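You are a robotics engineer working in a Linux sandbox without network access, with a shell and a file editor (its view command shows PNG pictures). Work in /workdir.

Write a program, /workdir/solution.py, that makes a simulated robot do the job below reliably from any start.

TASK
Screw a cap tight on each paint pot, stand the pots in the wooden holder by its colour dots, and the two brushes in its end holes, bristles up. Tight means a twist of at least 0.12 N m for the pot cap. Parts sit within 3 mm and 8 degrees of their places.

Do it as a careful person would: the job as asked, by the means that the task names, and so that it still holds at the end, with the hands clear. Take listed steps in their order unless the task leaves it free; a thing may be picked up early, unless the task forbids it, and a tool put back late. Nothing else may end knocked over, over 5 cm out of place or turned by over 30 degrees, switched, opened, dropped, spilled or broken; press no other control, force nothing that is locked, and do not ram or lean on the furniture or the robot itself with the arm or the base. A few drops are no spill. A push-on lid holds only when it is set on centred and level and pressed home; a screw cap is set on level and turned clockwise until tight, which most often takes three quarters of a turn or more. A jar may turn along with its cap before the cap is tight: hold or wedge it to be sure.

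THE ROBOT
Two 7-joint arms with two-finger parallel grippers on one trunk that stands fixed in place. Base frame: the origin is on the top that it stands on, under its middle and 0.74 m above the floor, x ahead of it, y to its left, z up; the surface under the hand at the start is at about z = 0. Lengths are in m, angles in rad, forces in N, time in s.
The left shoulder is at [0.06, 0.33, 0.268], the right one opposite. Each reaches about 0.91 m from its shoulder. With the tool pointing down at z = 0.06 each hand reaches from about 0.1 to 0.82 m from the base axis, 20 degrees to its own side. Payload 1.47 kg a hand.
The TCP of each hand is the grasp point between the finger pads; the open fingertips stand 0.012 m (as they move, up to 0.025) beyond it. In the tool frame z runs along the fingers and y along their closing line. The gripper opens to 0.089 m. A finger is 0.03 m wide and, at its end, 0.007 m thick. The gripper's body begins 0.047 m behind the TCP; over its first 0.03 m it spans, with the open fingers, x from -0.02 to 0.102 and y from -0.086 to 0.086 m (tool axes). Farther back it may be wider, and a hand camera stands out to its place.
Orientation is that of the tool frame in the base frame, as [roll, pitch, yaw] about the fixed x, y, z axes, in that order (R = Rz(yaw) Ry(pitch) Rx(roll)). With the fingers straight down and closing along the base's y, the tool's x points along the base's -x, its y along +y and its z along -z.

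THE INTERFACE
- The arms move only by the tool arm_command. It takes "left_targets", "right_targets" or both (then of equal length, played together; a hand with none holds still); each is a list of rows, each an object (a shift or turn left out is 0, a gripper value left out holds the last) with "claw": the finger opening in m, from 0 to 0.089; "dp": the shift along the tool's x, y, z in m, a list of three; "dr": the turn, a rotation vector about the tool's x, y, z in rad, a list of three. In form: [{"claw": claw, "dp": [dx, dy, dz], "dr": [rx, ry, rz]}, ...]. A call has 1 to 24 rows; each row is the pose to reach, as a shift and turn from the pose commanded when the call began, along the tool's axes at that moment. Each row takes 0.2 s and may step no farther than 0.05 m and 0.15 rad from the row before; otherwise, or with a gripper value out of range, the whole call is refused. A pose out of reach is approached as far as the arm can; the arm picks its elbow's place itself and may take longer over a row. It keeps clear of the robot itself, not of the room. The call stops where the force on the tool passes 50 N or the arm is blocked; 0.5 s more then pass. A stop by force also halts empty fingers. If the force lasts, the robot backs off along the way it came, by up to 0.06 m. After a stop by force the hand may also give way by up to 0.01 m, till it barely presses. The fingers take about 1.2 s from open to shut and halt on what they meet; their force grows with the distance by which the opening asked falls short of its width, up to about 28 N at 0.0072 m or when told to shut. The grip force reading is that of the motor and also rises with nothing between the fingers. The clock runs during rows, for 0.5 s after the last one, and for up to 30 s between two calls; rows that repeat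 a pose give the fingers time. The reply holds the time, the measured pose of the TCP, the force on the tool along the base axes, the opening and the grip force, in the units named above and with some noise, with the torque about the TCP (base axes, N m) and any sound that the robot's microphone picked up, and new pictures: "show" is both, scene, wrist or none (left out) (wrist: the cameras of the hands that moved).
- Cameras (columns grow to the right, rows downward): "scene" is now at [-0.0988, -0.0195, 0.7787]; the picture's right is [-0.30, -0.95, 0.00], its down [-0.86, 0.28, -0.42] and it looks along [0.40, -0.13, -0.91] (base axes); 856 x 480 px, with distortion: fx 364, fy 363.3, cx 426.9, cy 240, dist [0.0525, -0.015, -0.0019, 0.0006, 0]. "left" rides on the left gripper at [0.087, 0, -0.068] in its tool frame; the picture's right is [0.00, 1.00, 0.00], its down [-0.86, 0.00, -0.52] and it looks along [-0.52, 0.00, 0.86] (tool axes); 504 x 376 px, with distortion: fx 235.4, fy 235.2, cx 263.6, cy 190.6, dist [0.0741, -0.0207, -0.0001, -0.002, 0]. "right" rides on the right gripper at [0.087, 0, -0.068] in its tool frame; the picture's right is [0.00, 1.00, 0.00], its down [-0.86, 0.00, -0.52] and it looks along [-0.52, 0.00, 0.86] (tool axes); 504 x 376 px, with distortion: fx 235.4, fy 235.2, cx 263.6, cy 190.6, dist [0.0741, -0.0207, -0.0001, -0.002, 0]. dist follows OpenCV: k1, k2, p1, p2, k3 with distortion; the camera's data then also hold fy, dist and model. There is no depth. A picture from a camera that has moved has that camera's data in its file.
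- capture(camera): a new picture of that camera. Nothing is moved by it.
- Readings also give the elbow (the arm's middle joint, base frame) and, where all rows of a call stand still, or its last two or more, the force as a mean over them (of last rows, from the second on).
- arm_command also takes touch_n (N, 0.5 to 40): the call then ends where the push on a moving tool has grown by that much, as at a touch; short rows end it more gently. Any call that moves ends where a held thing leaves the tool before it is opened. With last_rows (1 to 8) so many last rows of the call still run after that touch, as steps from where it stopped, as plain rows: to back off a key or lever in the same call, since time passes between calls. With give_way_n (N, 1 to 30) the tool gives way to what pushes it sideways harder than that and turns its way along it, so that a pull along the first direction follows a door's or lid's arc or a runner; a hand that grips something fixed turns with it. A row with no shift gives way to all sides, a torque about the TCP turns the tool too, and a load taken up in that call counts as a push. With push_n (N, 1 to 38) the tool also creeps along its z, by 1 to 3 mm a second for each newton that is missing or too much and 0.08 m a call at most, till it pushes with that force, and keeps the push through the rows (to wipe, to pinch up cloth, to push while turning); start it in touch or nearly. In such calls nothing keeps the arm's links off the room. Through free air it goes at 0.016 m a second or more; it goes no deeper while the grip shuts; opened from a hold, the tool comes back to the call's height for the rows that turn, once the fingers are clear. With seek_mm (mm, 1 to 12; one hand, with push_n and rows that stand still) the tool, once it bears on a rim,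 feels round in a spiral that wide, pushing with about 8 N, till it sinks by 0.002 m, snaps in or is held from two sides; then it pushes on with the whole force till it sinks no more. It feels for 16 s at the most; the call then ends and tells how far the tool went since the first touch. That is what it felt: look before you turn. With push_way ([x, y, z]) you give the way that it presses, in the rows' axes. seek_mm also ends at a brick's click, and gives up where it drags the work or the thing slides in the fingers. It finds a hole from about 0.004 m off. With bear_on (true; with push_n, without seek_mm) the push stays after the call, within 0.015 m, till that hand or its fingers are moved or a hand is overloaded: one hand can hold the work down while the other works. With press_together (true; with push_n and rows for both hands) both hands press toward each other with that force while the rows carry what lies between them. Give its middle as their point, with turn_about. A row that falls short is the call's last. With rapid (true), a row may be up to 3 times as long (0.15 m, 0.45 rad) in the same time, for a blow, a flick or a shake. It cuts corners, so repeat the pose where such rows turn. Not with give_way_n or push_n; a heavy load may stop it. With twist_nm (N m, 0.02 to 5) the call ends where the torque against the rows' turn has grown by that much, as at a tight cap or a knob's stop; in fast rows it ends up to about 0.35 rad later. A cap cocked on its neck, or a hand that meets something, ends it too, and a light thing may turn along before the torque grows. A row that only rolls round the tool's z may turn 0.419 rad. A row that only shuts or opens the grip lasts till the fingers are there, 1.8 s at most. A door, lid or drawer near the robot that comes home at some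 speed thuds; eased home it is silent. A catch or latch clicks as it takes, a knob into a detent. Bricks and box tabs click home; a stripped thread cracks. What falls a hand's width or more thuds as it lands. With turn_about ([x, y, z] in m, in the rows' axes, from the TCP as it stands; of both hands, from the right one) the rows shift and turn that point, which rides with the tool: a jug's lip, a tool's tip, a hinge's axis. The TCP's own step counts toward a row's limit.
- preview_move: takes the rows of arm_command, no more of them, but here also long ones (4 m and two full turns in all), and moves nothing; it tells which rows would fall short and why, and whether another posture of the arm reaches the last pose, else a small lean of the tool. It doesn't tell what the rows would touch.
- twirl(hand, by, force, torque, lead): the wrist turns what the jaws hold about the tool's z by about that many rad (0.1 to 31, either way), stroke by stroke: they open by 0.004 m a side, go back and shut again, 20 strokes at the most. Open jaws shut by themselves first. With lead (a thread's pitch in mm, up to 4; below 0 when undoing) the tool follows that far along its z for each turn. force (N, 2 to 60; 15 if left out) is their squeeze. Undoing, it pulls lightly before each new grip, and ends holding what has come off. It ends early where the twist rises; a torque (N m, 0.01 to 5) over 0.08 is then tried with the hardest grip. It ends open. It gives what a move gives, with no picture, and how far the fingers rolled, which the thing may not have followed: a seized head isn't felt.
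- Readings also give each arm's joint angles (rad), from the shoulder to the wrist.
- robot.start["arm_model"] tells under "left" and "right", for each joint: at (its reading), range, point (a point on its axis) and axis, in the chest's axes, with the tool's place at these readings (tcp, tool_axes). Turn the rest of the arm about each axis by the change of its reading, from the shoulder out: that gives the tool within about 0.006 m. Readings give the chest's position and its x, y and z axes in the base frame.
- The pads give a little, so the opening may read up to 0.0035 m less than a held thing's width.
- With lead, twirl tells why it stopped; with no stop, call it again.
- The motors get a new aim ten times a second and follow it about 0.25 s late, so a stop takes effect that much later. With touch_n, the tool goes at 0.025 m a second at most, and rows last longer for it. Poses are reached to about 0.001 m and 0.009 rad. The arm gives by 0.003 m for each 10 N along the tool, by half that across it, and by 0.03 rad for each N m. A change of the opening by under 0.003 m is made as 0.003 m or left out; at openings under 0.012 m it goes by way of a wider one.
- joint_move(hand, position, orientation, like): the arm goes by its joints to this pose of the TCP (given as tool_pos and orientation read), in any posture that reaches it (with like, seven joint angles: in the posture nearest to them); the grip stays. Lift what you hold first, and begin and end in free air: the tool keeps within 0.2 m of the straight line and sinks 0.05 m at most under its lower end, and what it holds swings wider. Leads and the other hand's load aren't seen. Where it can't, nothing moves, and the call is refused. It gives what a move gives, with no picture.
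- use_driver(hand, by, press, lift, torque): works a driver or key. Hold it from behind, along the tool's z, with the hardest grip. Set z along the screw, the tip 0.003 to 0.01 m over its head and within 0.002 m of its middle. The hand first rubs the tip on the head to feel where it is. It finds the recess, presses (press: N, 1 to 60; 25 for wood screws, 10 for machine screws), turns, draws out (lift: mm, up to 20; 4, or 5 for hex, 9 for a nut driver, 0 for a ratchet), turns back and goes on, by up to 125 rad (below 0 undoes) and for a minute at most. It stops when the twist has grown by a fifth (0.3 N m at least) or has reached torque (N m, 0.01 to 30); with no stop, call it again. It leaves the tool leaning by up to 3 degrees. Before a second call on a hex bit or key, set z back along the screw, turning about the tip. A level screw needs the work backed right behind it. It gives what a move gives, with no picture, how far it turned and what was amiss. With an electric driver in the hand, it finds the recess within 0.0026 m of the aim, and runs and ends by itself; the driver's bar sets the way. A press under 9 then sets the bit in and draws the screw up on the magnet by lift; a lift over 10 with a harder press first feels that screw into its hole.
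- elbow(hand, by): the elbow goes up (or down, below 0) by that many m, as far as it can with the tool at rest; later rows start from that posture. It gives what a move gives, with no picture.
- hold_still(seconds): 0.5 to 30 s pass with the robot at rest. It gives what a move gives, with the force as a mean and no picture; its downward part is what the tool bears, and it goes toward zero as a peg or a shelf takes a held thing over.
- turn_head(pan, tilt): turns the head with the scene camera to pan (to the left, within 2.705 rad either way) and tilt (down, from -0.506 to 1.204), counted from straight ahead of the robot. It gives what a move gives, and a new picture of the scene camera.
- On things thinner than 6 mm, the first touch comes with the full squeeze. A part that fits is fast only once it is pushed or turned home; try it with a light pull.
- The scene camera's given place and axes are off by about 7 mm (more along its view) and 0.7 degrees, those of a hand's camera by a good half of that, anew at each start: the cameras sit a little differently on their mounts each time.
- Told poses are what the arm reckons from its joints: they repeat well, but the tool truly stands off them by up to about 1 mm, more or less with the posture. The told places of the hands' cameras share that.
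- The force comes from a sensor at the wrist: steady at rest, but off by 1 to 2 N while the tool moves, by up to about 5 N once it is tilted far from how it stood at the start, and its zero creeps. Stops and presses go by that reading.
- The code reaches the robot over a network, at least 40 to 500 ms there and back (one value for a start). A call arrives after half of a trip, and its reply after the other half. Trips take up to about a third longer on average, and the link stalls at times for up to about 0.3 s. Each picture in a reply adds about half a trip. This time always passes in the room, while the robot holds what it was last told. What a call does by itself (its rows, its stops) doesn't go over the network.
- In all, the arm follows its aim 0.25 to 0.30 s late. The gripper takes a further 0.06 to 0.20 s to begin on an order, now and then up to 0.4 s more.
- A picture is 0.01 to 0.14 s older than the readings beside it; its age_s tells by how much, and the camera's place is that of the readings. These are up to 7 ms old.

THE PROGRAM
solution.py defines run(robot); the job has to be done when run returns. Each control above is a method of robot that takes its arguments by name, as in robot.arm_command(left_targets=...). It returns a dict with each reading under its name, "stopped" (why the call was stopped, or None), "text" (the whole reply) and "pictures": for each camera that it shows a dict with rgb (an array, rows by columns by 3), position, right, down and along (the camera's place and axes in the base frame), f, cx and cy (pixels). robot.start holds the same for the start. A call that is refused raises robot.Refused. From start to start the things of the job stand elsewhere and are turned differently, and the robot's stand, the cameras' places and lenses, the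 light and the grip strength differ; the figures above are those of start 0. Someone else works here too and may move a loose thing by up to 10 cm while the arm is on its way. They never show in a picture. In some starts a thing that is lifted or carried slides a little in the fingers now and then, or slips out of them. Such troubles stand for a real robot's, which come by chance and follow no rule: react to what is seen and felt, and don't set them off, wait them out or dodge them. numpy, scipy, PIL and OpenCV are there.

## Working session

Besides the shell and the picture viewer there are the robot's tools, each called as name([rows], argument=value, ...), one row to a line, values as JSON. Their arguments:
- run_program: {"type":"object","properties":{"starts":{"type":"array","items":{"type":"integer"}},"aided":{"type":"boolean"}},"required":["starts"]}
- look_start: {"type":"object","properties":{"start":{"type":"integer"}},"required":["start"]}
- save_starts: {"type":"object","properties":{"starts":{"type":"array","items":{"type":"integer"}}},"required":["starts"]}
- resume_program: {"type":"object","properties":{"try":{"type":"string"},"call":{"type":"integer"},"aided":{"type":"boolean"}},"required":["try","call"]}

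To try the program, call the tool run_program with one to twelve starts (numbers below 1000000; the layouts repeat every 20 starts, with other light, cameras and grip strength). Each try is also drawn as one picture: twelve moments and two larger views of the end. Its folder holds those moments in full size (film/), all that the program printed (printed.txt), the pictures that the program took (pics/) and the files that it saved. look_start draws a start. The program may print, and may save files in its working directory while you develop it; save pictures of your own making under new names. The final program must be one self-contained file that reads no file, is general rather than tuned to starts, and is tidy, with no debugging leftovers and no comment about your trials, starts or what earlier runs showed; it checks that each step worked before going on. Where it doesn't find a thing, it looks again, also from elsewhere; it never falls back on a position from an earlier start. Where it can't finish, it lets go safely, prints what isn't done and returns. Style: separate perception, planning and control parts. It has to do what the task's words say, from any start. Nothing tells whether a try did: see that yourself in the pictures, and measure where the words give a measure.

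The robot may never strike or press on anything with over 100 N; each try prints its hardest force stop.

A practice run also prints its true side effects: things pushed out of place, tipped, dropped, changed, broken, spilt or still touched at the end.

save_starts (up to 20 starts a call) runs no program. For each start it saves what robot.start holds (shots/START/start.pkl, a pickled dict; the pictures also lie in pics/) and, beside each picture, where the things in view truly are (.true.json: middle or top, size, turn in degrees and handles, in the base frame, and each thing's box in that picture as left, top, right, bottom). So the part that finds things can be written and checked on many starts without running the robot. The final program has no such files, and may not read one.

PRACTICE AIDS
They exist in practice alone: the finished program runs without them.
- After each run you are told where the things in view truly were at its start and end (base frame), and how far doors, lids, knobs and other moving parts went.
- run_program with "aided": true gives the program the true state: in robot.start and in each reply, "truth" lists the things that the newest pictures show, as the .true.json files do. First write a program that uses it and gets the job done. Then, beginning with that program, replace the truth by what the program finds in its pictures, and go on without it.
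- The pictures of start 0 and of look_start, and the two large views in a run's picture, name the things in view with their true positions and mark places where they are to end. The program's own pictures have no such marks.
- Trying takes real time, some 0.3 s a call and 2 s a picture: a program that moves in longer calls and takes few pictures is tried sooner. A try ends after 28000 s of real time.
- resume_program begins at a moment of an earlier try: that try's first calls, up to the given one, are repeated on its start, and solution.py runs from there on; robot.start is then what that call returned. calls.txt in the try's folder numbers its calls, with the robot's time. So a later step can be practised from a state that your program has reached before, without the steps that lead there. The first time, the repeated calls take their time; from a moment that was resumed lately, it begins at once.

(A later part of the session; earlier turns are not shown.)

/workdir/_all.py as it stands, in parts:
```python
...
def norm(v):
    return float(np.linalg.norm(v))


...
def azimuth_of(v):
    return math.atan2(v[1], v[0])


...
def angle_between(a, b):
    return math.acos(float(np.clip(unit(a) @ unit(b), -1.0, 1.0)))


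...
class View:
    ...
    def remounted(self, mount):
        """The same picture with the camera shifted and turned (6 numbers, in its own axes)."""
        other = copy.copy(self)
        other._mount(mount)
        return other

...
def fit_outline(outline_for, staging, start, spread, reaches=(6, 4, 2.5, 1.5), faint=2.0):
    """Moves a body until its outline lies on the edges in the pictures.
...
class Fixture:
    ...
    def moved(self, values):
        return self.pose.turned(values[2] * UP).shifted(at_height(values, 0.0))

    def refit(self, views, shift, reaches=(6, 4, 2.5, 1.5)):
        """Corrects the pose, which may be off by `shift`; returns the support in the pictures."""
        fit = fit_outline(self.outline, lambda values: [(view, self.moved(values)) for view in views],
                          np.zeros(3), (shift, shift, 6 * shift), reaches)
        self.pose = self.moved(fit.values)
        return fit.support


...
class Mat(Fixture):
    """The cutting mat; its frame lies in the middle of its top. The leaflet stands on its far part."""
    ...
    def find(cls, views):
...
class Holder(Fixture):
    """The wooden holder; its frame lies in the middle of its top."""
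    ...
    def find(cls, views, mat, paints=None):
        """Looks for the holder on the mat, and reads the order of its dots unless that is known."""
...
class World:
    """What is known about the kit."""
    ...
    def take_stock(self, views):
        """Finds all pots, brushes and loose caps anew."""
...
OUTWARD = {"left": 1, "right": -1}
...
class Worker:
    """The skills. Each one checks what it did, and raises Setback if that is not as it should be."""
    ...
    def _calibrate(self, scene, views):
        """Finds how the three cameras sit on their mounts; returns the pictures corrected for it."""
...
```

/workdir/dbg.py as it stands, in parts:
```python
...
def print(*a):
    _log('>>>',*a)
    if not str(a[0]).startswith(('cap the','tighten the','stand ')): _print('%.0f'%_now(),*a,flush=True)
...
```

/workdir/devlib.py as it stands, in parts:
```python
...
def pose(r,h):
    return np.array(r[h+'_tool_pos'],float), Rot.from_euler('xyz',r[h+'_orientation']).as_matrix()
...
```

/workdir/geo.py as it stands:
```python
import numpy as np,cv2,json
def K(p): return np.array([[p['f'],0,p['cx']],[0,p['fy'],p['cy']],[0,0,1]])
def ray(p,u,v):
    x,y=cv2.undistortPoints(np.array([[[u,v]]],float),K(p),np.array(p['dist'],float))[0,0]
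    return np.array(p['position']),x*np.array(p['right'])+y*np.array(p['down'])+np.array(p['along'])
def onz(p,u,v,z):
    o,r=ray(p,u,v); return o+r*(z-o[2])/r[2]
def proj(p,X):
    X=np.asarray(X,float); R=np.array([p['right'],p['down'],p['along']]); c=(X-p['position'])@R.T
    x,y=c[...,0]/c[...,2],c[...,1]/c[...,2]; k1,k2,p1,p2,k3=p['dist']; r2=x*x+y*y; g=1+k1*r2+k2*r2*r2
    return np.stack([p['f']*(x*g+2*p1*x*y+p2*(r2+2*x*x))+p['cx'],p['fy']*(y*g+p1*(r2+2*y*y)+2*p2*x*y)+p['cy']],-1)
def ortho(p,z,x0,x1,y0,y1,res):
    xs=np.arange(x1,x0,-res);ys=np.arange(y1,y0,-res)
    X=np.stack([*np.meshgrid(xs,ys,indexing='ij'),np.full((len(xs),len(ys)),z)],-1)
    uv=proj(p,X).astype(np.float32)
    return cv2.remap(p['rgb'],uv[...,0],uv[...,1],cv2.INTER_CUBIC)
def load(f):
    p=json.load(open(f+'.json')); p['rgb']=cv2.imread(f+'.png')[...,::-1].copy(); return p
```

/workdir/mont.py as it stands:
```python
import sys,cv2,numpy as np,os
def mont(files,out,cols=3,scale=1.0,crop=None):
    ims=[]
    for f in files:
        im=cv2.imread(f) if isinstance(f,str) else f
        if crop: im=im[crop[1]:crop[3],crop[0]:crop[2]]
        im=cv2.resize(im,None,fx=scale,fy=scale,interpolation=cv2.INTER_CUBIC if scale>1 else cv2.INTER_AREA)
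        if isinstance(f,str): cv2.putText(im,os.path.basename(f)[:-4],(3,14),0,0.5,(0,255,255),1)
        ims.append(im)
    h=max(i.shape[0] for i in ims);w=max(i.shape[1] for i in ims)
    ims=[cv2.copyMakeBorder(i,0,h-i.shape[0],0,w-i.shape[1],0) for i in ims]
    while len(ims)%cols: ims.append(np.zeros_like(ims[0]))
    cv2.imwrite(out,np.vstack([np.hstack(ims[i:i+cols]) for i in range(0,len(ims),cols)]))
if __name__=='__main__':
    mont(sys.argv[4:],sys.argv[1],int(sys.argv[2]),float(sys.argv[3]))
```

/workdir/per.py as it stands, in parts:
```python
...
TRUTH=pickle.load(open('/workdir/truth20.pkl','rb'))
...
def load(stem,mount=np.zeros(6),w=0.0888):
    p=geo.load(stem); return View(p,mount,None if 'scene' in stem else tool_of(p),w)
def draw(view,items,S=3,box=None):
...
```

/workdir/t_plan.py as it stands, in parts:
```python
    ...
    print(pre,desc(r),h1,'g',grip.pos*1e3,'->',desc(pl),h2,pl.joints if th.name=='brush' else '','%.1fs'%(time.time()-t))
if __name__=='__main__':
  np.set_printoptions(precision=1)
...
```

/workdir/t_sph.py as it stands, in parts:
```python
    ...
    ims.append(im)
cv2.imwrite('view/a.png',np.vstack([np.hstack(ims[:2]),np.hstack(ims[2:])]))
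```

run_program(starts=[21,22,23,24,25,26,29,30,33,37,38,39], aided=true)

```text
start 21: the program ran to its end; ended at 40 s after 27 calls; force stops 0; side effects: none; picture: runs/012_start21/film.png
truly, at the start (base frame, m): paint pot middle [0.459, -0.109, 0.031], turned -90.0 degrees; paint pot middle [0.459, 0.096, 0.031], turned -86.0 degrees; paint pot middle [0.459, -0.246, 0.031], turned -97.0 degrees; paint pot middle [0.473, -0.056, 0.031], turned -125.0 degrees; paint pot middle [0.425, -0.186, 0.031], turned 108.0 degrees; paint pot middle [0.438, 0.041, 0.031], turned -74.0 degrees; chubby brush middle [0.358, 0.16, 0.025], turned -90.0 degrees; chubby brush middle [0.358, -0.31, 0.025], turned -90.0 degrees; pot cap middle [0.193, 0.132, 0.014], turned -142.0 degrees; pot cap middle [0.253, 0.01, 0.016], turned 84.0 degrees; pot cap middle [0.219, -0.042, 0.016], turned -93.0 degrees; pot cap middle [0.273, -0.111, 0.016], turned -141.0 degrees; pot cap middle [0.205, -0.127, 0.016], turned 169.0 degrees; pot cap middle [0.206, -0.27, 0.016], turned 15.0 degrees; paint holder middle [0.357, -0.075, 0.021], turned -90.0 degrees; paints project board middle [0.462, -0.075, 0.013], turned -90.0 degrees
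truly, at the end (base frame, m): paint pot middle [0.459, -0.109, 0.031], turned -90.0 degrees; paint pot middle [0.459, 0.096, 0.031], turned -86.0 degrees; paint pot middle [0.459, -0.246, 0.031], turned -97.0 degrees; paint pot middle [0.473, -0.056, 0.031], turned -125.0 degrees; paint pot middle [0.425, -0.186, 0.031], turned 108.0 degrees; paint pot middle [0.438, 0.041, 0.031], turned -74.0 degrees; chubby brush middle [0.358, 0.16, 0.025], turned -90.0 degrees; chubby brush middle [0.358, -0.31, 0.025], turned -90.0 degrees; pot cap middle [0.193, 0.132, 0.014], turned -142.0 degrees; pot cap middle [0.253, 0.01, 0.016], turned 84.0 degrees; pot cap middle [0.219, -0.042, 0.016], turned -93.0 degrees; pot cap middle [0.273, -0.111, 0.016], turned -141.0 degrees; pot cap middle [0.205, -0.127, 0.016], turned 169.0 degrees; pot cap middle [0.206, -0.27, 0.016], turned 15.0 degrees; paint holder middle [0.357, -0.075, 0.021], turned -90.0 degrees; paints project board middle [0.462, -0.075, 0.013], turned -90.0 degrees

start 22: the program ran to its end; ended at 38 s after 27 calls; force stops 0; side effects: none; picture: runs/012_start22/film.png
truly, at the start (base frame, m): paint pot middle [0.488, -0.05, 0.031], turned 131.0 degrees; paint pot middle [0.459, 0.146, 0.031], turned -86.0 degrees; paint pot middle [0.427, -0.19, 0.031], turned 155.0 degrees; paint pot middle [0.485, 0.018, 0.031], turned 61.0 degrees; paint pot middle [0.459, -0.127, 0.031], turned -103.0 degrees; paint pot middle [0.459, 0.078, 0.031], turned -74.0 degrees; chubby brush middle [0.358, 0.21, 0.025], turned -90.0 degrees; chubby brush middle [0.358, -0.26, 0.025], turned -90.0 degrees; pot cap middle [0.216, 0.144, 0.016], turned -179.0 degrees; pot cap middle [0.231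, 0.077, 0.016], turned 107.0 degrees; pot cap middle [0.289, -0.003, 0.016], turned -79.0 degrees; pot cap middle [0.291, -0.068, 0.016], turned -174.0 degrees; pot cap middle [0.241, -0.125, 0.016], turned 16.0 degrees; pot cap middle [0.282, -0.209, 0.016], turned -152.0 degrees; paint holder middle [0.357, -0.025, 0.021], turned -90.0 degrees; paints project board middle [0.462, -0.025, 0.013], turned -90.0 degrees
truly, at the end (base frame, m): paint pot middle [0.488, -0.05, 0.031], turned 131.0 degrees; paint pot middle [0.459, 0.146, 0.031], turned -86.0 degrees; paint pot middle [0.427, -0.19, 0.031], turned 155.0 degrees; paint pot middle [0.485, 0.018, 0.031], turned 61.0 degrees; paint pot middle [0.459, -0.127, 0.031], turned -103.0 degrees; paint pot middle [0.459, 0.078, 0.031], turned -74.0 degrees; chubby brush middle [0.358, 0.21, 0.025], turned -90.0 degrees; chubby brush middle [0.358, -0.26, 0.025], turned -90.0 degrees; pot cap middle [0.216, 0.144, 0.016], turned -179.0 degrees; pot cap middle [0.231, 0.077, 0.016], turned 107.0 degrees; pot cap middle [0.289, -0.003, 0.016], turned -79.0 degrees; pot cap middle [0.291, -0.068, 0.016], turned -174.0 degrees; pot cap middle [0.241, -0.125, 0.016], turned 16.0 degrees; pot cap middle [0.282, -0.209, 0.016], turned -152.0 degrees; paint holder middle [0.357, -0.025, 0.021], turned -90.0 degrees; paints project board middle [0.462, -0.025, 0.013], turned -90.0 degrees

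start 23: the program ran to its end; ended at 49 s after 27 calls; force stops 0; side effects: none; picture: runs/012_start23/film.png
truly, at the start (base frame, m): paint pot middle [0.409, -0.059, 0.031], turned -90.0 degrees; paint pot middle [0.41, 0.162, 0.031], turned 25.0 degrees; paint pot middle [0.382, -0.19, 0.031], turned 17.0 degrees; paint pot middle [0.409, 0.009, 0.031], turned -80.0 degrees; paint pot middle [0.409, -0.127, 0.031], turned -103.0 degrees; paint pot middle [0.414, 0.092, 0.031], turned -101.0 degrees; chubby brush middle [0.308, 0.21, 0.025], turned -90.0 degrees; chubby brush middle [0.308, -0.26, 0.025], turned -90.0 degrees; pot cap middle [0.137, 0.168, 0.012], turned -175.0 degrees; pot cap middle [0.133, 0.019, 0.011], turned -33.0 degrees; pot cap middle [0.204, 0.009, 0.016], turned 170.0 degrees; pot cap middle [0.23, -0.051, 0.016], turned -138.0 degrees; pot cap middle [0.167, -0.079, 0.016], turned -115.0 degrees; pot cap middle [0.206, -0.195, 0.016], turned -70.0 degrees; paints leaflet middle [0.571, -0.025, 0.142], turned -90.0 degrees; paints project board middle [0.412, -0.025, 0.013], turned -90.0 degrees
truly, at the end (base frame, m): paint pot middle [0.409, -0.059, 0.031], turned -90.0 degrees; paint pot middle [0.41, 0.162, 0.031], turned 25.0 degrees; paint pot middle [0.382, -0.19, 0.031], turned 17.0 degrees; paint pot middle [0.409, 0.009, 0.031], turned -80.0 degrees; paint pot middle [0.409, -0.127, 0.031], turned -103.0 degrees; paint pot middle [0.414, 0.092, 0.031], turned -101.0 degrees; chubby brush middle [0.308, 0.21, 0.025], turned -90.0 degrees; chubby brush middle [0.308, -0.26, 0.025], turned -90.0 degrees; pot cap middle [0.137, 0.168, 0.012], turned -175.0 degrees; pot cap middle [0.133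, 0.019, 0.011], turned -33.0 degrees; pot cap middle [0.204, 0.009, 0.016], turned 170.0 degrees; pot cap middle [0.23, -0.051, 0.016], turned -138.0 degrees; pot cap middle [0.167, -0.079, 0.016], turned -115.0 degrees; pot cap middle [0.206, -0.195, 0.016], turned -70.0 degrees; paint holder middle [0.307, -0.025, 0.021], turned -90.0 degrees; paints project board middle [0.412, -0.025, 0.013], turned -90.0 degrees

start 24: the program ran to its end; ended at 39 s after 27 calls; force stops 0; side effects: none; picture: runs/012_start24/film.png
truly, at the start (base frame, m): paint pot middle [0.438, -0.055, 0.031], turned -177.0 degrees; paint pot middle [0.448, 0.143, 0.031], turned 170.0 degrees; paint pot middle [0.478, -0.242, 0.031], turned 81.0 degrees; paint pot middle [0.431, 0.011, 0.031], turned -45.0 degrees; paint pot middle [0.433, -0.129, 0.031], turned 10.0 degrees; paint pot middle [0.422, 0.091, 0.031], turned 99.0 degrees; chubby brush middle [0.358, 0.21, 0.025], turned -90.0 degrees; chubby brush middle [0.358, -0.26, 0.025], turned -90.0 degrees; pot cap middle [0.193, 0.189, 0.014], turned 149.0 degrees; pot cap middle [0.233, 0.079, 0.016], turned -117.0 degrees; pot cap middle [0.254, 0.009, 0.016], turned 170.0 degrees; pot cap middle [0.188, -0.053, 0.013], turned -140.0 degrees; pot cap middle [0.191, -0.161, 0.013], turned 33.0 degrees; pot cap middle [0.231, -0.223, 0.016], turned -24.0 degrees; paints leaflet middle [0.621, -0.025, 0.142], turned -90.0 degrees; paint holder middle [0.357, -0.025, 0.021], turned -90.0 degrees
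truly, at the end (base frame, m): paint pot middle [0.438, -0.055, 0.031], turned -177.0 degrees; paint pot middle [0.448, 0.143, 0.031], turned 170.0 degrees; paint pot middle [0.478, -0.242, 0.031], turned 81.0 degrees; paint pot middle [0.431, 0.011, 0.031], turned -45.0 degrees; paint pot middle [0.433, -0.129, 0.031], turned 10.0 degrees; paint pot middle [0.422, 0.091, 0.031], turned 99.0 degrees; chubby brush middle [0.358, 0.21, 0.025], turned -90.0 degrees; chubby brush middle [0.358, -0.26, 0.025], turned -90.0 degrees; pot cap middle [0.193, 0.189, 0.014], turned 149.0 degrees; pot cap middle [0.233, 0.079, 0.016], turned -117.0 degrees; pot cap middle [0.254, 0.009, 0.016], turned 170.0 degrees; pot cap middle [0.188, -0.053, 0.013], turned -140.0 degrees; pot cap middle [0.191, -0.161, 0.013], turned 33.0 degrees; pot cap middle [0.231, -0.223, 0.016], turned -24.0 degrees; paint holder middle [0.357, -0.025, 0.021], turned -90.0 degrees; paints project board middle [0.462, -0.025, 0.013], turned -90.0 degrees
39 Traceback (most recent call last):
  File "solution.py", line 1835, in run
    try: _run(robot)
         ~~~~^^^^^^^
  File "solution.py", line 1841, in _run
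    Worker(robot).survey()
    ~~~~~~~~~~~~~~~~~~~~^^
  File "solution.py", line 1817, in g
    try: r=f(self,*a,**k)
           ~^^^^^^^^^^^^^
  File "solution.py", line 1425, in survey
    scene, views = self._calibrate(scene, views)
                   ~~~~~~~~~~~~~~~^^^^^^^^^^^^^^
  File "solution.py", line 1817, in g
    try: r=f(self,*a,**k)
           ~^^^^^^^^^^^^^
  File "solution.py", line 1476, in _calibrate
    raise Setback(f"the {side} hand's camera could not be set against the holder")
<run_path>.Setback: the left hand's camera could not be set against the holder

start 25: the program ran to its end; ended at 41 s after 27 calls; force stops 0; side effects: none; picture: runs/012_start25/film.png
truly, at the start (base frame, m): paint pot middle [0.459, -0.059, 0.031], turned -90.0 degrees; paint pot middle [0.459, 0.146, 0.031], turned -86.0 degrees; paint pot middle [0.433, -0.19, 0.031], turned -18.0 degrees; paint pot middle [0.459, 0.009, 0.031], turned -80.0 degrees; paint pot middle [0.459, -0.127, 0.031], turned -103.0 degrees; paint pot middle [0.471, 0.088, 0.031], turned -57.0 degrees; chubby brush middle [0.358, 0.21, 0.025], turned -90.0 degrees; chubby brush middle [0.358, -0.26, 0.025], turned -90.0 degrees; pot cap middle [0.255, 0.193, 0.016], turned -85.0 degrees; pot cap middle [0.203, 0.089, 0.016], turned 122.0 degrees; pot cap middle [0.282, 0.056, 0.016], turned -150.0 degrees; pot cap middle [0.257, -0.059, 0.016], turned -150.0 degrees; pot cap middle [0.237, -0.134, 0.016], turned -169.0 degrees; pot cap middle [0.256, -0.195, 0.016], turned -70.0 degrees; paints leaflet middle [0.621, -0.025, 0.142], turned -90.0 degrees; paint holder middle [0.357, -0.025, 0.021], turned -90.0 degrees
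truly, at the end (base frame, m): paint pot middle [0.459, -0.059, 0.031], turned -90.0 degrees; paint pot middle [0.459, 0.146, 0.031], turned -86.0 degrees; paint pot middle [0.433, -0.19, 0.031], turned -18.0 degrees; paint pot middle [0.459, 0.009, 0.031], turned -80.0 degrees; paint pot middle [0.459, -0.127, 0.031], turned -103.0 degrees; paint pot middle [0.471, 0.088, 0.031], turned -57.0 degrees; chubby brush middle [0.358, 0.21, 0.025], turned -90.0 degrees; chubby brush middle [0.358, -0.26, 0.025], turned -90.0 degrees; pot cap middle [0.255, 0.193, 0.016], turned -85.0 degrees; pot cap middle [0.203, 0.089, 0.016], turned 122.0 degrees; pot cap middle [0.282, 0.056, 0.016], turned -150.0 degrees; pot cap middle [0.257, -0.059, 0.016], turned -150.0 degrees; pot cap middle [0.237, -0.134, 0.016], turned -169.0 degrees; pot cap middle [0.256, -0.195, 0.016], turned -70.0 degrees; paint holder middle [0.357, -0.025, 0.021], turned -90.0 degrees; paints project board middle [0.462, -0.025, 0.013], turned -90.0 degrees

start 26: the program ran to its end; ended at 45 s after 27 calls; force stops 0; side effects: none; picture: runs/012_start26/film.png
truly, at the start (base frame, m): paint pot middle [0.475, -0.072, 0.031], turned -58.0 degrees; paint pot middle [0.434, 0.122, 0.031], turned 171.0 degrees; paint pot middle [0.483, -0.226, 0.031], turned 148.0 degrees; paint pot middle [0.459, 0.009, 0.031], turned -80.0 degrees; paint pot middle [0.459, -0.127, 0.031], turned -103.0 degrees; paint pot middle [0.446, 0.066, 0.031], turned 15.0 degrees; chubby brush middle [0.358, 0.21, 0.025], turned -90.0 degrees; chubby brush middle [0.358, -0.26, 0.025], turned -90.0 degrees; pot cap middle [0.154, 0.212, 0.007], turned -24.0 degrees; pot cap middle [0.264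, 0.077, 0.016], turned 130.0 degrees; pot cap middle [0.287, 0.008, 0.016], turned -105.0 degrees; pot cap middle [0.257, -0.059, 0.016], turned -150.0 degrees; pot cap middle [0.188, -0.106, 0.013], turned 166.0 degrees; pot cap middle [0.241, -0.185, 0.016], turned 55.0 degrees; paints leaflet middle [0.621, -0.025, 0.142], turned -90.0 degrees; paint holder middle [0.357, -0.025, 0.021], turned -90.0 degrees
truly, at the end (base frame, m): paint pot middle [0.475, -0.072, 0.031], turned -58.0 degrees; paint pot middle [0.434, 0.122, 0.031], turned 171.0 degrees; paint pot middle [0.483, -0.226, 0.031], turned 148.0 degrees; paint pot middle [0.459, 0.009, 0.031], turned -80.0 degrees; paint pot middle [0.459, -0.127, 0.031], turned -103.0 degrees; paint pot middle [0.446, 0.066, 0.031], turned 15.0 degrees; chubby brush middle [0.358, 0.21, 0.025], turned -90.0 degrees; chubby brush middle [0.358, -0.26, 0.025], turned -90.0 degrees; pot cap middle [0.154, 0.212, 0.007], turned -24.0 degrees; pot cap middle [0.264, 0.077, 0.016], turned 130.0 degrees; pot cap middle [0.287, 0.008, 0.016], turned -105.0 degrees; pot cap middle [0.257, -0.059, 0.016], turned -150.0 degrees; pot cap middle [0.188, -0.106, 0.013], turned 166.0 degrees; pot cap middle [0.241, -0.185, 0.016], turned 55.0 degrees; paint holder middle [0.357, -0.025, 0.021], turned -90.0 degrees; paints project board middle [0.462, -0.025, 0.013], turned -90.0 degrees

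start 29: the program ran to its end; ended at 43 s after 27 calls; force stops 0; side effects: none; picture: runs/012_start29/film.png
truly, at the start (base frame, m): paint pot middle [0.459, -0.109, 0.031], turned -90.0 degrees; paint pot middle [0.481, 0.125, 0.031], turned -33.0 degrees; paint pot middle [0.459, -0.231, 0.031], turned 114.0 degrees; paint pot middle [0.459, -0.041, 0.031], turned -80.0 degrees; paint pot middle [0.459, -0.178, 0.031], turned -103.0 degrees; paint pot middle [0.459, 0.028, 0.031], turned -74.0 degrees; chubby brush middle [0.358, 0.16, 0.025], turned -90.0 degrees; chubby brush middle [0.358, -0.31, 0.025], turned -90.0 degrees; pot cap middle [0.24, 0.132, 0.016], turned 44.0 degrees; pot cap middle [0.287, 0.045, 0.016], turned 170.0 degrees; pot cap middle [0.216, -0.001, 0.016], turned 160.0 degrees; pot cap middle [0.257, -0.109, 0.016], turned -150.0 degrees; pot cap middle [0.265, -0.177, 0.016], turned -110.0 degrees; pot cap middle [0.221, -0.243, 0.016], turned -152.0 degrees; paint holder middle [0.357, -0.075, 0.021], turned -90.0 degrees; paints project board middle [0.462, -0.075, 0.013], turned -90.0 degrees
truly, at the end (base frame, m): paint pot middle [0.459, -0.109, 0.031], turned -90.0 degrees; paint pot middle [0.481, 0.125, 0.031], turned -33.0 degrees; paint pot middle [0.459, -0.231, 0.031], turned 114.0 degrees; paint pot middle [0.459, -0.041, 0.031], turned -80.0 degrees; paint pot middle [0.459, -0.178, 0.031], turned -103.0 degrees; paint pot middle [0.459, 0.028, 0.031], turned -74.0 degrees; chubby brush middle [0.358, 0.16, 0.025], turned -90.0 degrees; chubby brush middle [0.358, -0.31, 0.025], turned -90.0 degrees; pot cap middle [0.24, 0.132, 0.016], turned 44.0 degrees; pot cap middle [0.287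, 0.045, 0.016], turned 170.0 degrees; pot cap middle [0.216, -0.001, 0.016], turned 160.0 degrees; pot cap middle [0.257, -0.109, 0.016], turned -150.0 degrees; pot cap middle [0.265, -0.177, 0.016], turned -110.0 degrees; pot cap middle [0.221, -0.243, 0.016], turned -152.0 degrees; paint holder middle [0.357, -0.075, 0.021], turned -90.0 degrees; paints project board middle [0.462, -0.075, 0.013], turned -90.0 degrees

start 30: the program ran to its end; ended at 45 s after 27 calls; force stops 0; side effects: none; picture: runs/012_start30/film.png
truly, at the start (base frame, m): paint pot middle [0.459, -0.059, 0.031], turned -90.0 degrees; paint pot middle [0.48, 0.133, 0.031], turned 63.0 degrees; paint pot middle [0.487, -0.224, 0.031], turned 98.0 degrees; paint pot middle [0.427, 0.007, 0.031], turned 57.0 degrees; paint pot middle [0.459, -0.127, 0.031], turned -103.0 degrees; paint pot middle [0.459, 0.078, 0.031], turned -74.0 degrees; chubby brush middle [0.358, 0.21, 0.025], turned -90.0 degrees; chubby brush middle [0.358, -0.26, 0.025], turned -90.0 degrees; pot cap middle [0.285, 0.142, 0.016], turned 46.0 degrees; pot cap middle [0.264, 0.077, 0.016], turned 130.0 degrees; pot cap middle [0.192, 0.052, 0.014], turned 161.0 degrees; pot cap middle [0.192, -0.056, 0.014], turned 8.0 degrees; pot cap middle [0.188, -0.168, 0.013], turned 173.0 degrees; pot cap middle [0.243, -0.201, 0.016], turned -5.0 degrees; paint holder middle [0.357, -0.025, 0.021], turned -90.0 degrees; paints project board middle [0.462, -0.025, 0.013], turned -90.0 degrees
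truly, at the end (base frame, m): paint pot middle [0.459, -0.059, 0.031], turned -90.0 degrees; paint pot middle [0.48, 0.133, 0.031], turned 63.0 degrees; paint pot middle [0.487, -0.224, 0.031], turned 98.0 degrees; paint pot middle [0.427, 0.007, 0.031], turned 57.0 degrees; paint pot middle [0.459, -0.127, 0.031], turned -103.0 degrees; paint pot middle [0.459, 0.078, 0.031], turned -74.0 degrees; chubby brush middle [0.358, 0.21, 0.025], turned -90.0 degrees; chubby brush middle [0.358, -0.26, 0.025], turned -90.0 degrees; pot cap middle [0.285, 0.142, 0.016], turned 46.0 degrees; pot cap middle [0.264, 0.077, 0.016], turned 130.0 degrees; pot cap middle [0.192, 0.052, 0.014], turned 161.0 degrees; pot cap middle [0.192, -0.056, 0.014], turned 8.0 degrees; pot cap middle [0.188, -0.168, 0.013], turned 173.0 degrees; pot cap middle [0.243, -0.201, 0.016], turned -5.0 degrees; paint holder middle [0.357, -0.025, 0.021], turned -90.0 degrees; paints project board middle [0.462, -0.025, 0.013], turned -90.0 degrees

start 33: the program ran to its end; ended at 45 s after 27 calls; force stops 0; side effects: none; picture: runs/012_start33/film.png
truly, at the start (base frame, m): paint pot middle [0.459, -0.059, 0.031], turned -90.0 degrees; paint pot middle [0.459, 0.146, 0.031], turned -86.0 degrees; paint pot middle [0.444, -0.203, 0.031], turned 13.0 degrees; paint pot middle [0.459, 0.009, 0.031], turned -80.0 degrees; paint pot middle [0.468, -0.111, 0.031], turned -18.0 degrees; paint pot middle [0.459, 0.078, 0.031], turned -74.0 degrees; chubby brush middle [0.358, 0.21, 0.025], turned -90.0 degrees; chubby brush middle [0.358, -0.26, 0.025], turned -90.0 degrees; pot cap middle [0.204, 0.162, 0.016], turned -138.0 degrees; pot cap middle [0.214, 0.085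, 0.016], turned -160.0 degrees; pot cap middle [0.278, 0.04, 0.016], turned -17.0 degrees; pot cap middle [0.199, -0.048, 0.016], turned 85.0 degrees; pot cap middle [0.265, -0.127, 0.016], turned -110.0 degrees; pot cap middle [0.203, -0.147, 0.016], turned 31.0 degrees; paint holder middle [0.357, -0.025, 0.021], turned -90.0 degrees; paints project board middle [0.462, -0.025, 0.013], turned -90.0 degrees
truly, at the end (base frame, m): paint pot middle [0.459, -0.059, 0.031], turned -90.0 degrees; paint pot middle [0.459, 0.146, 0.031], turned -86.0 degrees; paint pot middle [0.444, -0.203, 0.031], turned 13.0 degrees; paint pot middle [0.459, 0.009, 0.031], turned -80.0 degrees; paint pot middle [0.468, -0.111, 0.031], turned -18.0 degrees; paint pot middle [0.459, 0.078, 0.031], turned -74.0 degrees; chubby brush middle [0.358, 0.21, 0.025], turned -90.0 degrees; chubby brush middle [0.358, -0.26, 0.025], turned -90.0 degrees; pot cap middle [0.204, 0.162, 0.016], turned -138.0 degrees; pot cap middle [0.214, 0.085, 0.016], turned -160.0 degrees; pot cap middle [0.278, 0.04, 0.016], turned -17.0 degrees; pot cap middle [0.199, -0.048, 0.016], turned 85.0 degrees; pot cap middle [0.265, -0.127, 0.016], turned -110.0 degrees; pot cap middle [0.203, -0.147, 0.016], turned 31.0 degrees; paint holder middle [0.357, -0.025, 0.021], turned -90.0 degrees; paints project board middle [0.462, -0.025, 0.013], turned -90.0 degrees

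start 37: the program ran to its end; ended at 39 s after 27 calls; force stops 0; side effects: none; picture: runs/012_start37/film.png
truly, at the start (base frame, m): paint pot middle [0.424, -0.062, 0.031], turned 164.0 degrees; paint pot middle [0.392, 0.135, 0.031], turned -36.0 degrees; paint pot middle [0.375, -0.166, 0.031], turned 119.0 degrees; paint pot middle [0.396, 0.013, 0.031], turned 55.0 degrees; paint pot middle [0.439, -0.118, 0.031], turned 160.0 degrees; paint pot middle [0.409, 0.078, 0.031], turned -74.0 degrees; chubby brush middle [0.308, 0.21, 0.025], turned -90.0 degrees; chubby brush middle [0.308, -0.26, 0.025], turned -90.0 degrees; pot cap middle [0.142, 0.104, 0.014], turned 62.0 degrees; pot cap middle [0.152, 0.045, 0.016], turned 101.0 degrees; pot cap middle [0.21, 0.026, 0.016], turned 27.0 degrees; pot cap middle [0.135, -0.042, 0.012], turned 158.0 degrees; pot cap middle [0.142, -0.126, 0.014], turned 36.0 degrees; pot cap middle [0.179, -0.196, 0.016], turned -45.0 degrees; paints leaflet middle [0.571, -0.025, 0.142], turned -90.0 degrees; paints project board middle [0.412, -0.025, 0.013], turned -90.0 degrees
truly, at the end (base frame, m): paint pot middle [0.424, -0.062, 0.031], turned 164.0 degrees; paint pot middle [0.392, 0.135, 0.031], turned -36.0 degrees; paint pot middle [0.375, -0.166, 0.031], turned 119.0 degrees; paint pot middle [0.396, 0.013, 0.031], turned 55.0 degrees; paint pot middle [0.439, -0.118, 0.031], turned 160.0 degrees; paint pot middle [0.409, 0.078, 0.031], turned -74.0 degrees; chubby brush middle [0.308, 0.21, 0.025], turned -90.0 degrees; chubby brush middle [0.308, -0.26, 0.025], turned -90.0 degrees; pot cap middle [0.142, 0.104, 0.014], turned 62.0 degrees; pot cap middle [0.152, 0.045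, 0.016], turned 101.0 degrees; pot cap middle [0.21, 0.026, 0.016], turned 27.0 degrees; pot cap middle [0.135, -0.042, 0.012], turned 158.0 degrees; pot cap middle [0.142, -0.126, 0.014], turned 36.0 degrees; pot cap middle [0.179, -0.196, 0.016], turned -45.0 degrees; paint holder middle [0.307, -0.025, 0.021], turned -90.0 degrees; paints project board middle [0.412, -0.025, 0.013], turned -90.0 degrees

start 38: the program ran to its end; ended at 49 s after 27 calls; force stops 0; side effects: none; picture: runs/012_start38/film.png
truly, at the start (base frame, m): paint pot middle [0.377, -0.118, 0.031], turned -26.0 degrees; paint pot middle [0.429, 0.101, 0.031], turned 113.0 degrees; paint pot middle [0.409, -0.246, 0.031], turned -97.0 degrees; paint pot middle [0.409, -0.041, 0.031], turned -80.0 degrees; paint pot middle [0.445, -0.135, 0.031], turned -5.0 degrees; paint pot middle [0.409, 0.028, 0.031], turned -74.0 degrees; chubby brush middle [0.308, 0.16, 0.025], turned -90.0 degrees; chubby brush middle [0.308, -0.31, 0.025], turned -90.0 degrees; pot cap middle [0.157, 0.117, 0.016], turned 11.0 degrees; pot cap middle [0.148, -0.003, 0.016], turned -16.0 degrees; pot cap middle [0.204, -0.041, 0.016], turned 170.0 degrees; pot cap middle [0.207, -0.109, 0.016], turned -150.0 degrees; pot cap middle [0.176, -0.185, 0.016], turned 111.0 degrees; pot cap middle [0.206, -0.245, 0.016], turned -70.0 degrees; paints leaflet middle [0.571, -0.075, 0.142], turned -90.0 degrees; paints project board middle [0.412, -0.075, 0.013], turned -90.0 degrees
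truly, at the end (base frame, m): paint pot middle [0.377, -0.118, 0.031], turned -26.0 degrees; paint pot middle [0.429, 0.101, 0.031], turned 113.0 degrees; paint pot middle [0.409, -0.246, 0.031], turned -97.0 degrees; paint pot middle [0.409, -0.041, 0.031], turned -80.0 degrees; paint pot middle [0.445, -0.135, 0.031], turned -5.0 degrees; paint pot middle [0.409, 0.028, 0.031], turned -74.0 degrees; chubby brush middle [0.308, 0.16, 0.025], turned -90.0 degrees; chubby brush middle [0.308, -0.31, 0.025], turned -90.0 degrees; pot cap middle [0.157, 0.117, 0.016], turned 11.0 degrees; pot cap middle [0.148, -0.003, 0.016], turned -16.0 degrees; pot cap middle [0.204, -0.041, 0.016], turned 170.0 degrees; pot cap middle [0.207, -0.109, 0.016], turned -150.0 degrees; pot cap middle [0.176, -0.185, 0.016], turned 111.0 degrees; pot cap middle [0.206, -0.245, 0.016], turned -70.0 degrees; paint holder middle [0.307, -0.075, 0.021], turned -90.0 degrees; paints project board middle [0.412, -0.075, 0.013], turned -90.0 degrees

start 39: the program ran to its end; ended at 37 s after 27 calls; force stops 0; side effects: none; picture: runs/012_start39/film.png
truly, at the start (base frame, m): paint pot middle [0.409, -0.109, 0.031], turned -90.0 degrees; paint pot middle [0.424, 0.112, 0.031], turned -30.0 degrees; paint pot middle [0.42, -0.29, 0.031], turned 17.0 degrees; paint pot middle [0.375, -0.045, 0.031], turned -89.0 degrees; paint pot middle [0.409, -0.177, 0.031], turned -103.0 degrees; paint pot middle [0.386, 0.02, 0.031], turned 85.0 degrees; chubby brush middle [0.308, 0.16, 0.025], turned -90.0 degrees; chubby brush middle [0.308, -0.31, 0.025], turned -90.0 degrees; pot cap middle [0.109, 0.13, 0.007], turned 91.0 degrees; pot cap middle [0.162,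 0.024, 0.016], turned -90.0 degrees; pot cap middle [0.134, -0.061, 0.012], turned -70.0 degrees; pot cap middle [0.23, -0.108, 0.016], turned 141.0 degrees; pot cap middle [0.141, -0.167, 0.013], turned 45.0 degrees; pot cap middle [0.156, -0.262, 0.016], turned -44.0 degrees; paints leaflet middle [0.571, -0.075, 0.142], turned -90.0 degrees; paints project board middle [0.412, -0.075, 0.013], turned -90.0 degrees
truly, at the end (base frame, m): paint pot middle [0.409, -0.109, 0.031], turned -90.0 degrees; paint pot middle [0.424, 0.112, 0.031], turned -30.0 degrees; paint pot middle [0.42, -0.29, 0.031], turned 17.0 degrees; paint pot middle [0.375, -0.045, 0.031], turned -89.0 degrees; paint pot middle [0.409, -0.177, 0.031], turned -103.0 degrees; paint pot middle [0.386, 0.02, 0.031], turned 85.0 degrees; chubby brush middle [0.308, 0.16, 0.025], turned -90.0 degrees; chubby brush middle [0.308, -0.31, 0.025], turned -90.0 degrees; pot cap middle [0.109, 0.13, 0.007], turned 91.0 degrees; pot cap middle [0.162, 0.024, 0.016], turned -90.0 degrees; pot cap middle [0.134, -0.061, 0.012], turned -70.0 degrees; pot cap middle [0.23, -0.108, 0.016], turned 141.0 degrees; pot cap middle [0.141, -0.167, 0.013], turned 45.0 degrees; pot cap middle [0.156, -0.262, 0.016], turned -44.0 degrees; paint holder middle [0.307, -0.075, 0.021], turned -90.0 degrees; paints project board middle [0.412, -0.075, 0.013], turned -90.0 degrees
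```

```bash
cd /workdir && cat > t_sv.py <<'E'
from per import *
from multiprocessing import Pool
DIRS=sorted(glob.glob('runs/011_start*')+glob.glob('runs/012_start*'))
def num(d): return int(d.split('start')[1])
def raw(d):
    st=lambda c:[f[:-4] for f in sorted(glob.glob(f'{d}/pics/*_{c}.png')) if '000_' not in f]
    return load(st('scene')[0]),{s:[load(f) for f in st(s)[:4]] for s in OUTWARD}
def calib(d):
    scene,views=raw(d); w=World(); w.mat=Mat.find([scene]); w.holder=Holder.find([scene],w.mat)
    class A: mount=None
    W=Worker.__new__(Worker); W.world=w; W.arms={s:A() for s in OUTWARD}; W.rig=A(); W.planner=A(); W.planner.choose_parks=lambda:0
    scene,views=W._calibrate(scene,views); views=[*views['left'],*views['right']]
    h=Holder.find(views,w.mat,w.holder.paints); h.refit(views,0.002); w.holder=h
    return w,views,scene,W
def errs(w,n):
    out=[]; T=TRUTH[n%20]
    for t in w.things:
        key={'cap':'cap','brush':'brush'}.get(t.name,'paint pot'); x=min([x for x in T if key in x['name']],key=lambda x:norm(np.array(x['centre'])-t.pose.pos))
        e=(t.pose.pos-np.array(x['centre']))*1e3; dt=np.degrees(t.pose.tilt)-x['tilt']
        if t.name=='brush': dt=np.degrees(angle_between(t.pose.z,X))
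        out.append((t,e,dt))
    return out
def one(d):
    t=time.process_time()
    try: w,views,scene,W=calib(d)
    except Setback as e: return f'{d} {e}'
    t1=time.process_time(); w.take_stock(views+[scene]); t2=time.process_time(); E=errs(w,num(d))
    s=f'{d[5:]} n={len(E)} holder {w.holder.pose.pos[:2]*1e3} {np.degrees(azimuth_of(w.holder.pose.axes[:,0])):.2f} med {np.median([norm(e) for _,e,_ in E]):.1f} cpu {t1-t:.1f} {t2-t1:.1f}'
    for th,e,dt in E:
        if norm(e)>2.5 or abs(dt)>5 or th.stage: s+=f'\n      {th} {th.stage} {th.pose.pos*1e3} err {e} dtilt {dt:.0f}'
    return s
if __name__=='__main__':
    cv2.setNumThreads(1); np.set_printoptions(precision=1)
    with Pool(2) as p:
        for s in p.imap(one,[d for d in DIRS if len(sys.argv)<2 or str(num(d)) in sys.argv[1:]]): print(s,flush=True)
E
export OMP_NUM_THREADS=1 OPENBLAS_NUM_THREADS=1; timeout 560 python3 t_sv.py 2>&1 | head -80 | cut -c1-180
```

```text
011_start0 n=14 holder [ 306.8 -125. ] -0.25 med 1.1 cpu 6.4 18.1
      brush None [244.5 110.6  23.4] err [-63.5   0.6  -1.6] dtilt 180
      cap None [215.3 -23.7  15.3] err [ 1.3 -0.7 -0.7] dtilt 45
011_start12 n=14 holder [ 357.2 -124.5] -0.06 med 0.6 cpu 6.6 18.0
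      brush None [315.4 111.6  26.5] err [-42.6   1.6   1.5] dtilt 175
011_start7 n=14 holder [ 307.1 -125.1] 0.11 med 0.6 cpu 6.4 16.7
      brush None [ 315.9 -361.4   24. ] err [ 7.9 -1.4 -1. ] dtilt 0
      brush None [265.3 113.9  21.2] err [-42.7   3.9  -3.8] dtilt 175
011_start8 n=14 holder [305.9  25. ] -0.29 med 1.6 cpu 6.6 16.8
      brush None [306.8 254.5  27.9] err [-1.2 -5.5  2.9] dtilt 6
      cap None [ 219.4 -128.6   15.7] err [-1.6  0.4 -0.3] dtilt 135
      cap None [142.9 126.4  12.7] err [ 0.9 -1.6 -1.3] dtilt 118
012_start21 n=14 holder [356.7 -74.5] -0.03 med 0.7 cpu 6.3 17.4
      brush None [306.9 154.6  31.2] err [-51.1  -5.4   6.2] dtilt 166
012_start22 n=14 holder [357.1 -25.5] 0.37 med 1.1 cpu 6.4 16.1
012_start23 n=14 holder [307.  -24.6] 0.51 med 0.7 cpu 6.5 16.5
      brush None [ 322.5 -260.5   24.2] err [14.5 -0.5 -0.8] dtilt 3
runs/012_start24 the left hand's camera could not be set against the holder
012_start25 n=14 holder [356.8 -25.3] -0.09 med 0.7 cpu 6.5 15.4
      brush None [357.9 213.5  21.6] err [-0.1  3.5 -3.4] dtilt 3
012_start26 n=14 holder [356.9 -25.1] -0.41 med 0.8 cpu 6.3 15.0
012_start29 n=14 holder [358.2 -74.5] 0.21 med 1.8 cpu 6.6 17.0
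      cap None [217.9  -0.5  16.2] err [1.9 0.5 0.2] dtilt 44
012_start30 n=14 holder [356.7 -25.8] 0.16 med 1.3 cpu 6.4 16.3
      brush None [ 356.6 -257.8   26.2] err [-1.4  2.2  1.2] dtilt 0
      cap None [ 187.7 -169.3   14.7] err [-0.3 -1.3  1.7] dtilt 90
      cap None [193.9  50.5  14.1] err [ 1.9 -1.5  0.1] dtilt 59
012_start33 n=14 holder [357.2 -24.9] -0.18 med 0.9 cpu 6.5 14.6
012_start37 n=14 holder [307.2 -24.4] -0.17 med 1.7 cpu 6.4 16.2
      red pot 0 [ 378.7 -170.7   25.2] err [ 3.7 -4.7 -5.8] dtilt 2
      brush None [ 325.3 -260.3   25.3] err [17.3 -0.3  0.3] dtilt 0
      brush None [261.1 209.6  26.7] err [-46.9  -0.4   1.7] dtilt 167
      cap None [143.6 105.7  13.4] err [ 1.6  1.7 -0.6] dtilt 46
012_start38 n=14 holder [306.7 -74.7] -0.05 med 1.3 cpu 6.4 18.0
      brush None [ 316.9 -309.5   25.4] err [8.9 0.5 0.4] dtilt 2
      brush None [262.4 155.   28.8] err [-45.6  -5.    3.8] dtilt 169
      cap None [205.1 -41.3  17. ] err [ 1.1 -0.3  1. ] dtilt 130
012_start39 n=14 holder [306.8 -75.3] -0.01 med 0.6 cpu 6.1 17.6
      brush None [ 330.8 -311.6   23.4] err [22.8 -1.6 -1.6] dtilt 3
```

```bash
cd /workdir && cat > t_a.py <<'E'
from t_sv import *
d='runs/012_start24'; scene,views=raw(d); mat=Mat.find([scene]); h0=Holder.find([scene],mat); print(h0.pose.pos*1e3,h0.paints,mat.pose.pos*1e3,mat.leaflet_foot)
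for s in views:
    h=Holder.find(views[s],mat); print(s,h and (h.pose.pos*1e3,np.degrees(azimuth_of(h.pose.axes[:,0])),h.paints))
    h=h or h0
    def staging(values): return [(view.remounted(values[:6]), h.moved(values[6:])) for view in views[s]]
    fit = fit_outline(h.outline, staging, np.zeros(9), [0.003] * 3 + [0.006] * 3 + [0.006, 0.006, 0.015], (14, 10, 7, 5, 3, 2, 1.5)); print(fit.values*1e3,fit.support)
    if s=='left': mont([draw(v.remounted(fit.values[:6]),[(h.outline,h.moved(fit.values[6:]))],S=2) for v in views[s]],'view/a.png',2,0.8)
E
python3 t_a.py | head
```

```text
[365.41 -29.84  33.  ] ['yellow', 'orange', 'red', 'pink', 'blue', 'brown'] [465.85 -25.34   9.  ] 0.07100000000000029
left None
[ -1.92   6.8  -10.66   0.55  -0.37   2.2   -9.09   5.47  -9.64] 0.994127068873465
right (array([358.94, -26.62,  33.  ]), np.float64(0.5756017979128466), ['yellow', 'orange', 'red', 'pink', 'blue', 'brown'])
[-1.42 -0.16  2.45  7.04  1.68  0.46 -1.72  1.56 -0.8 ] 0.982957669048928
```

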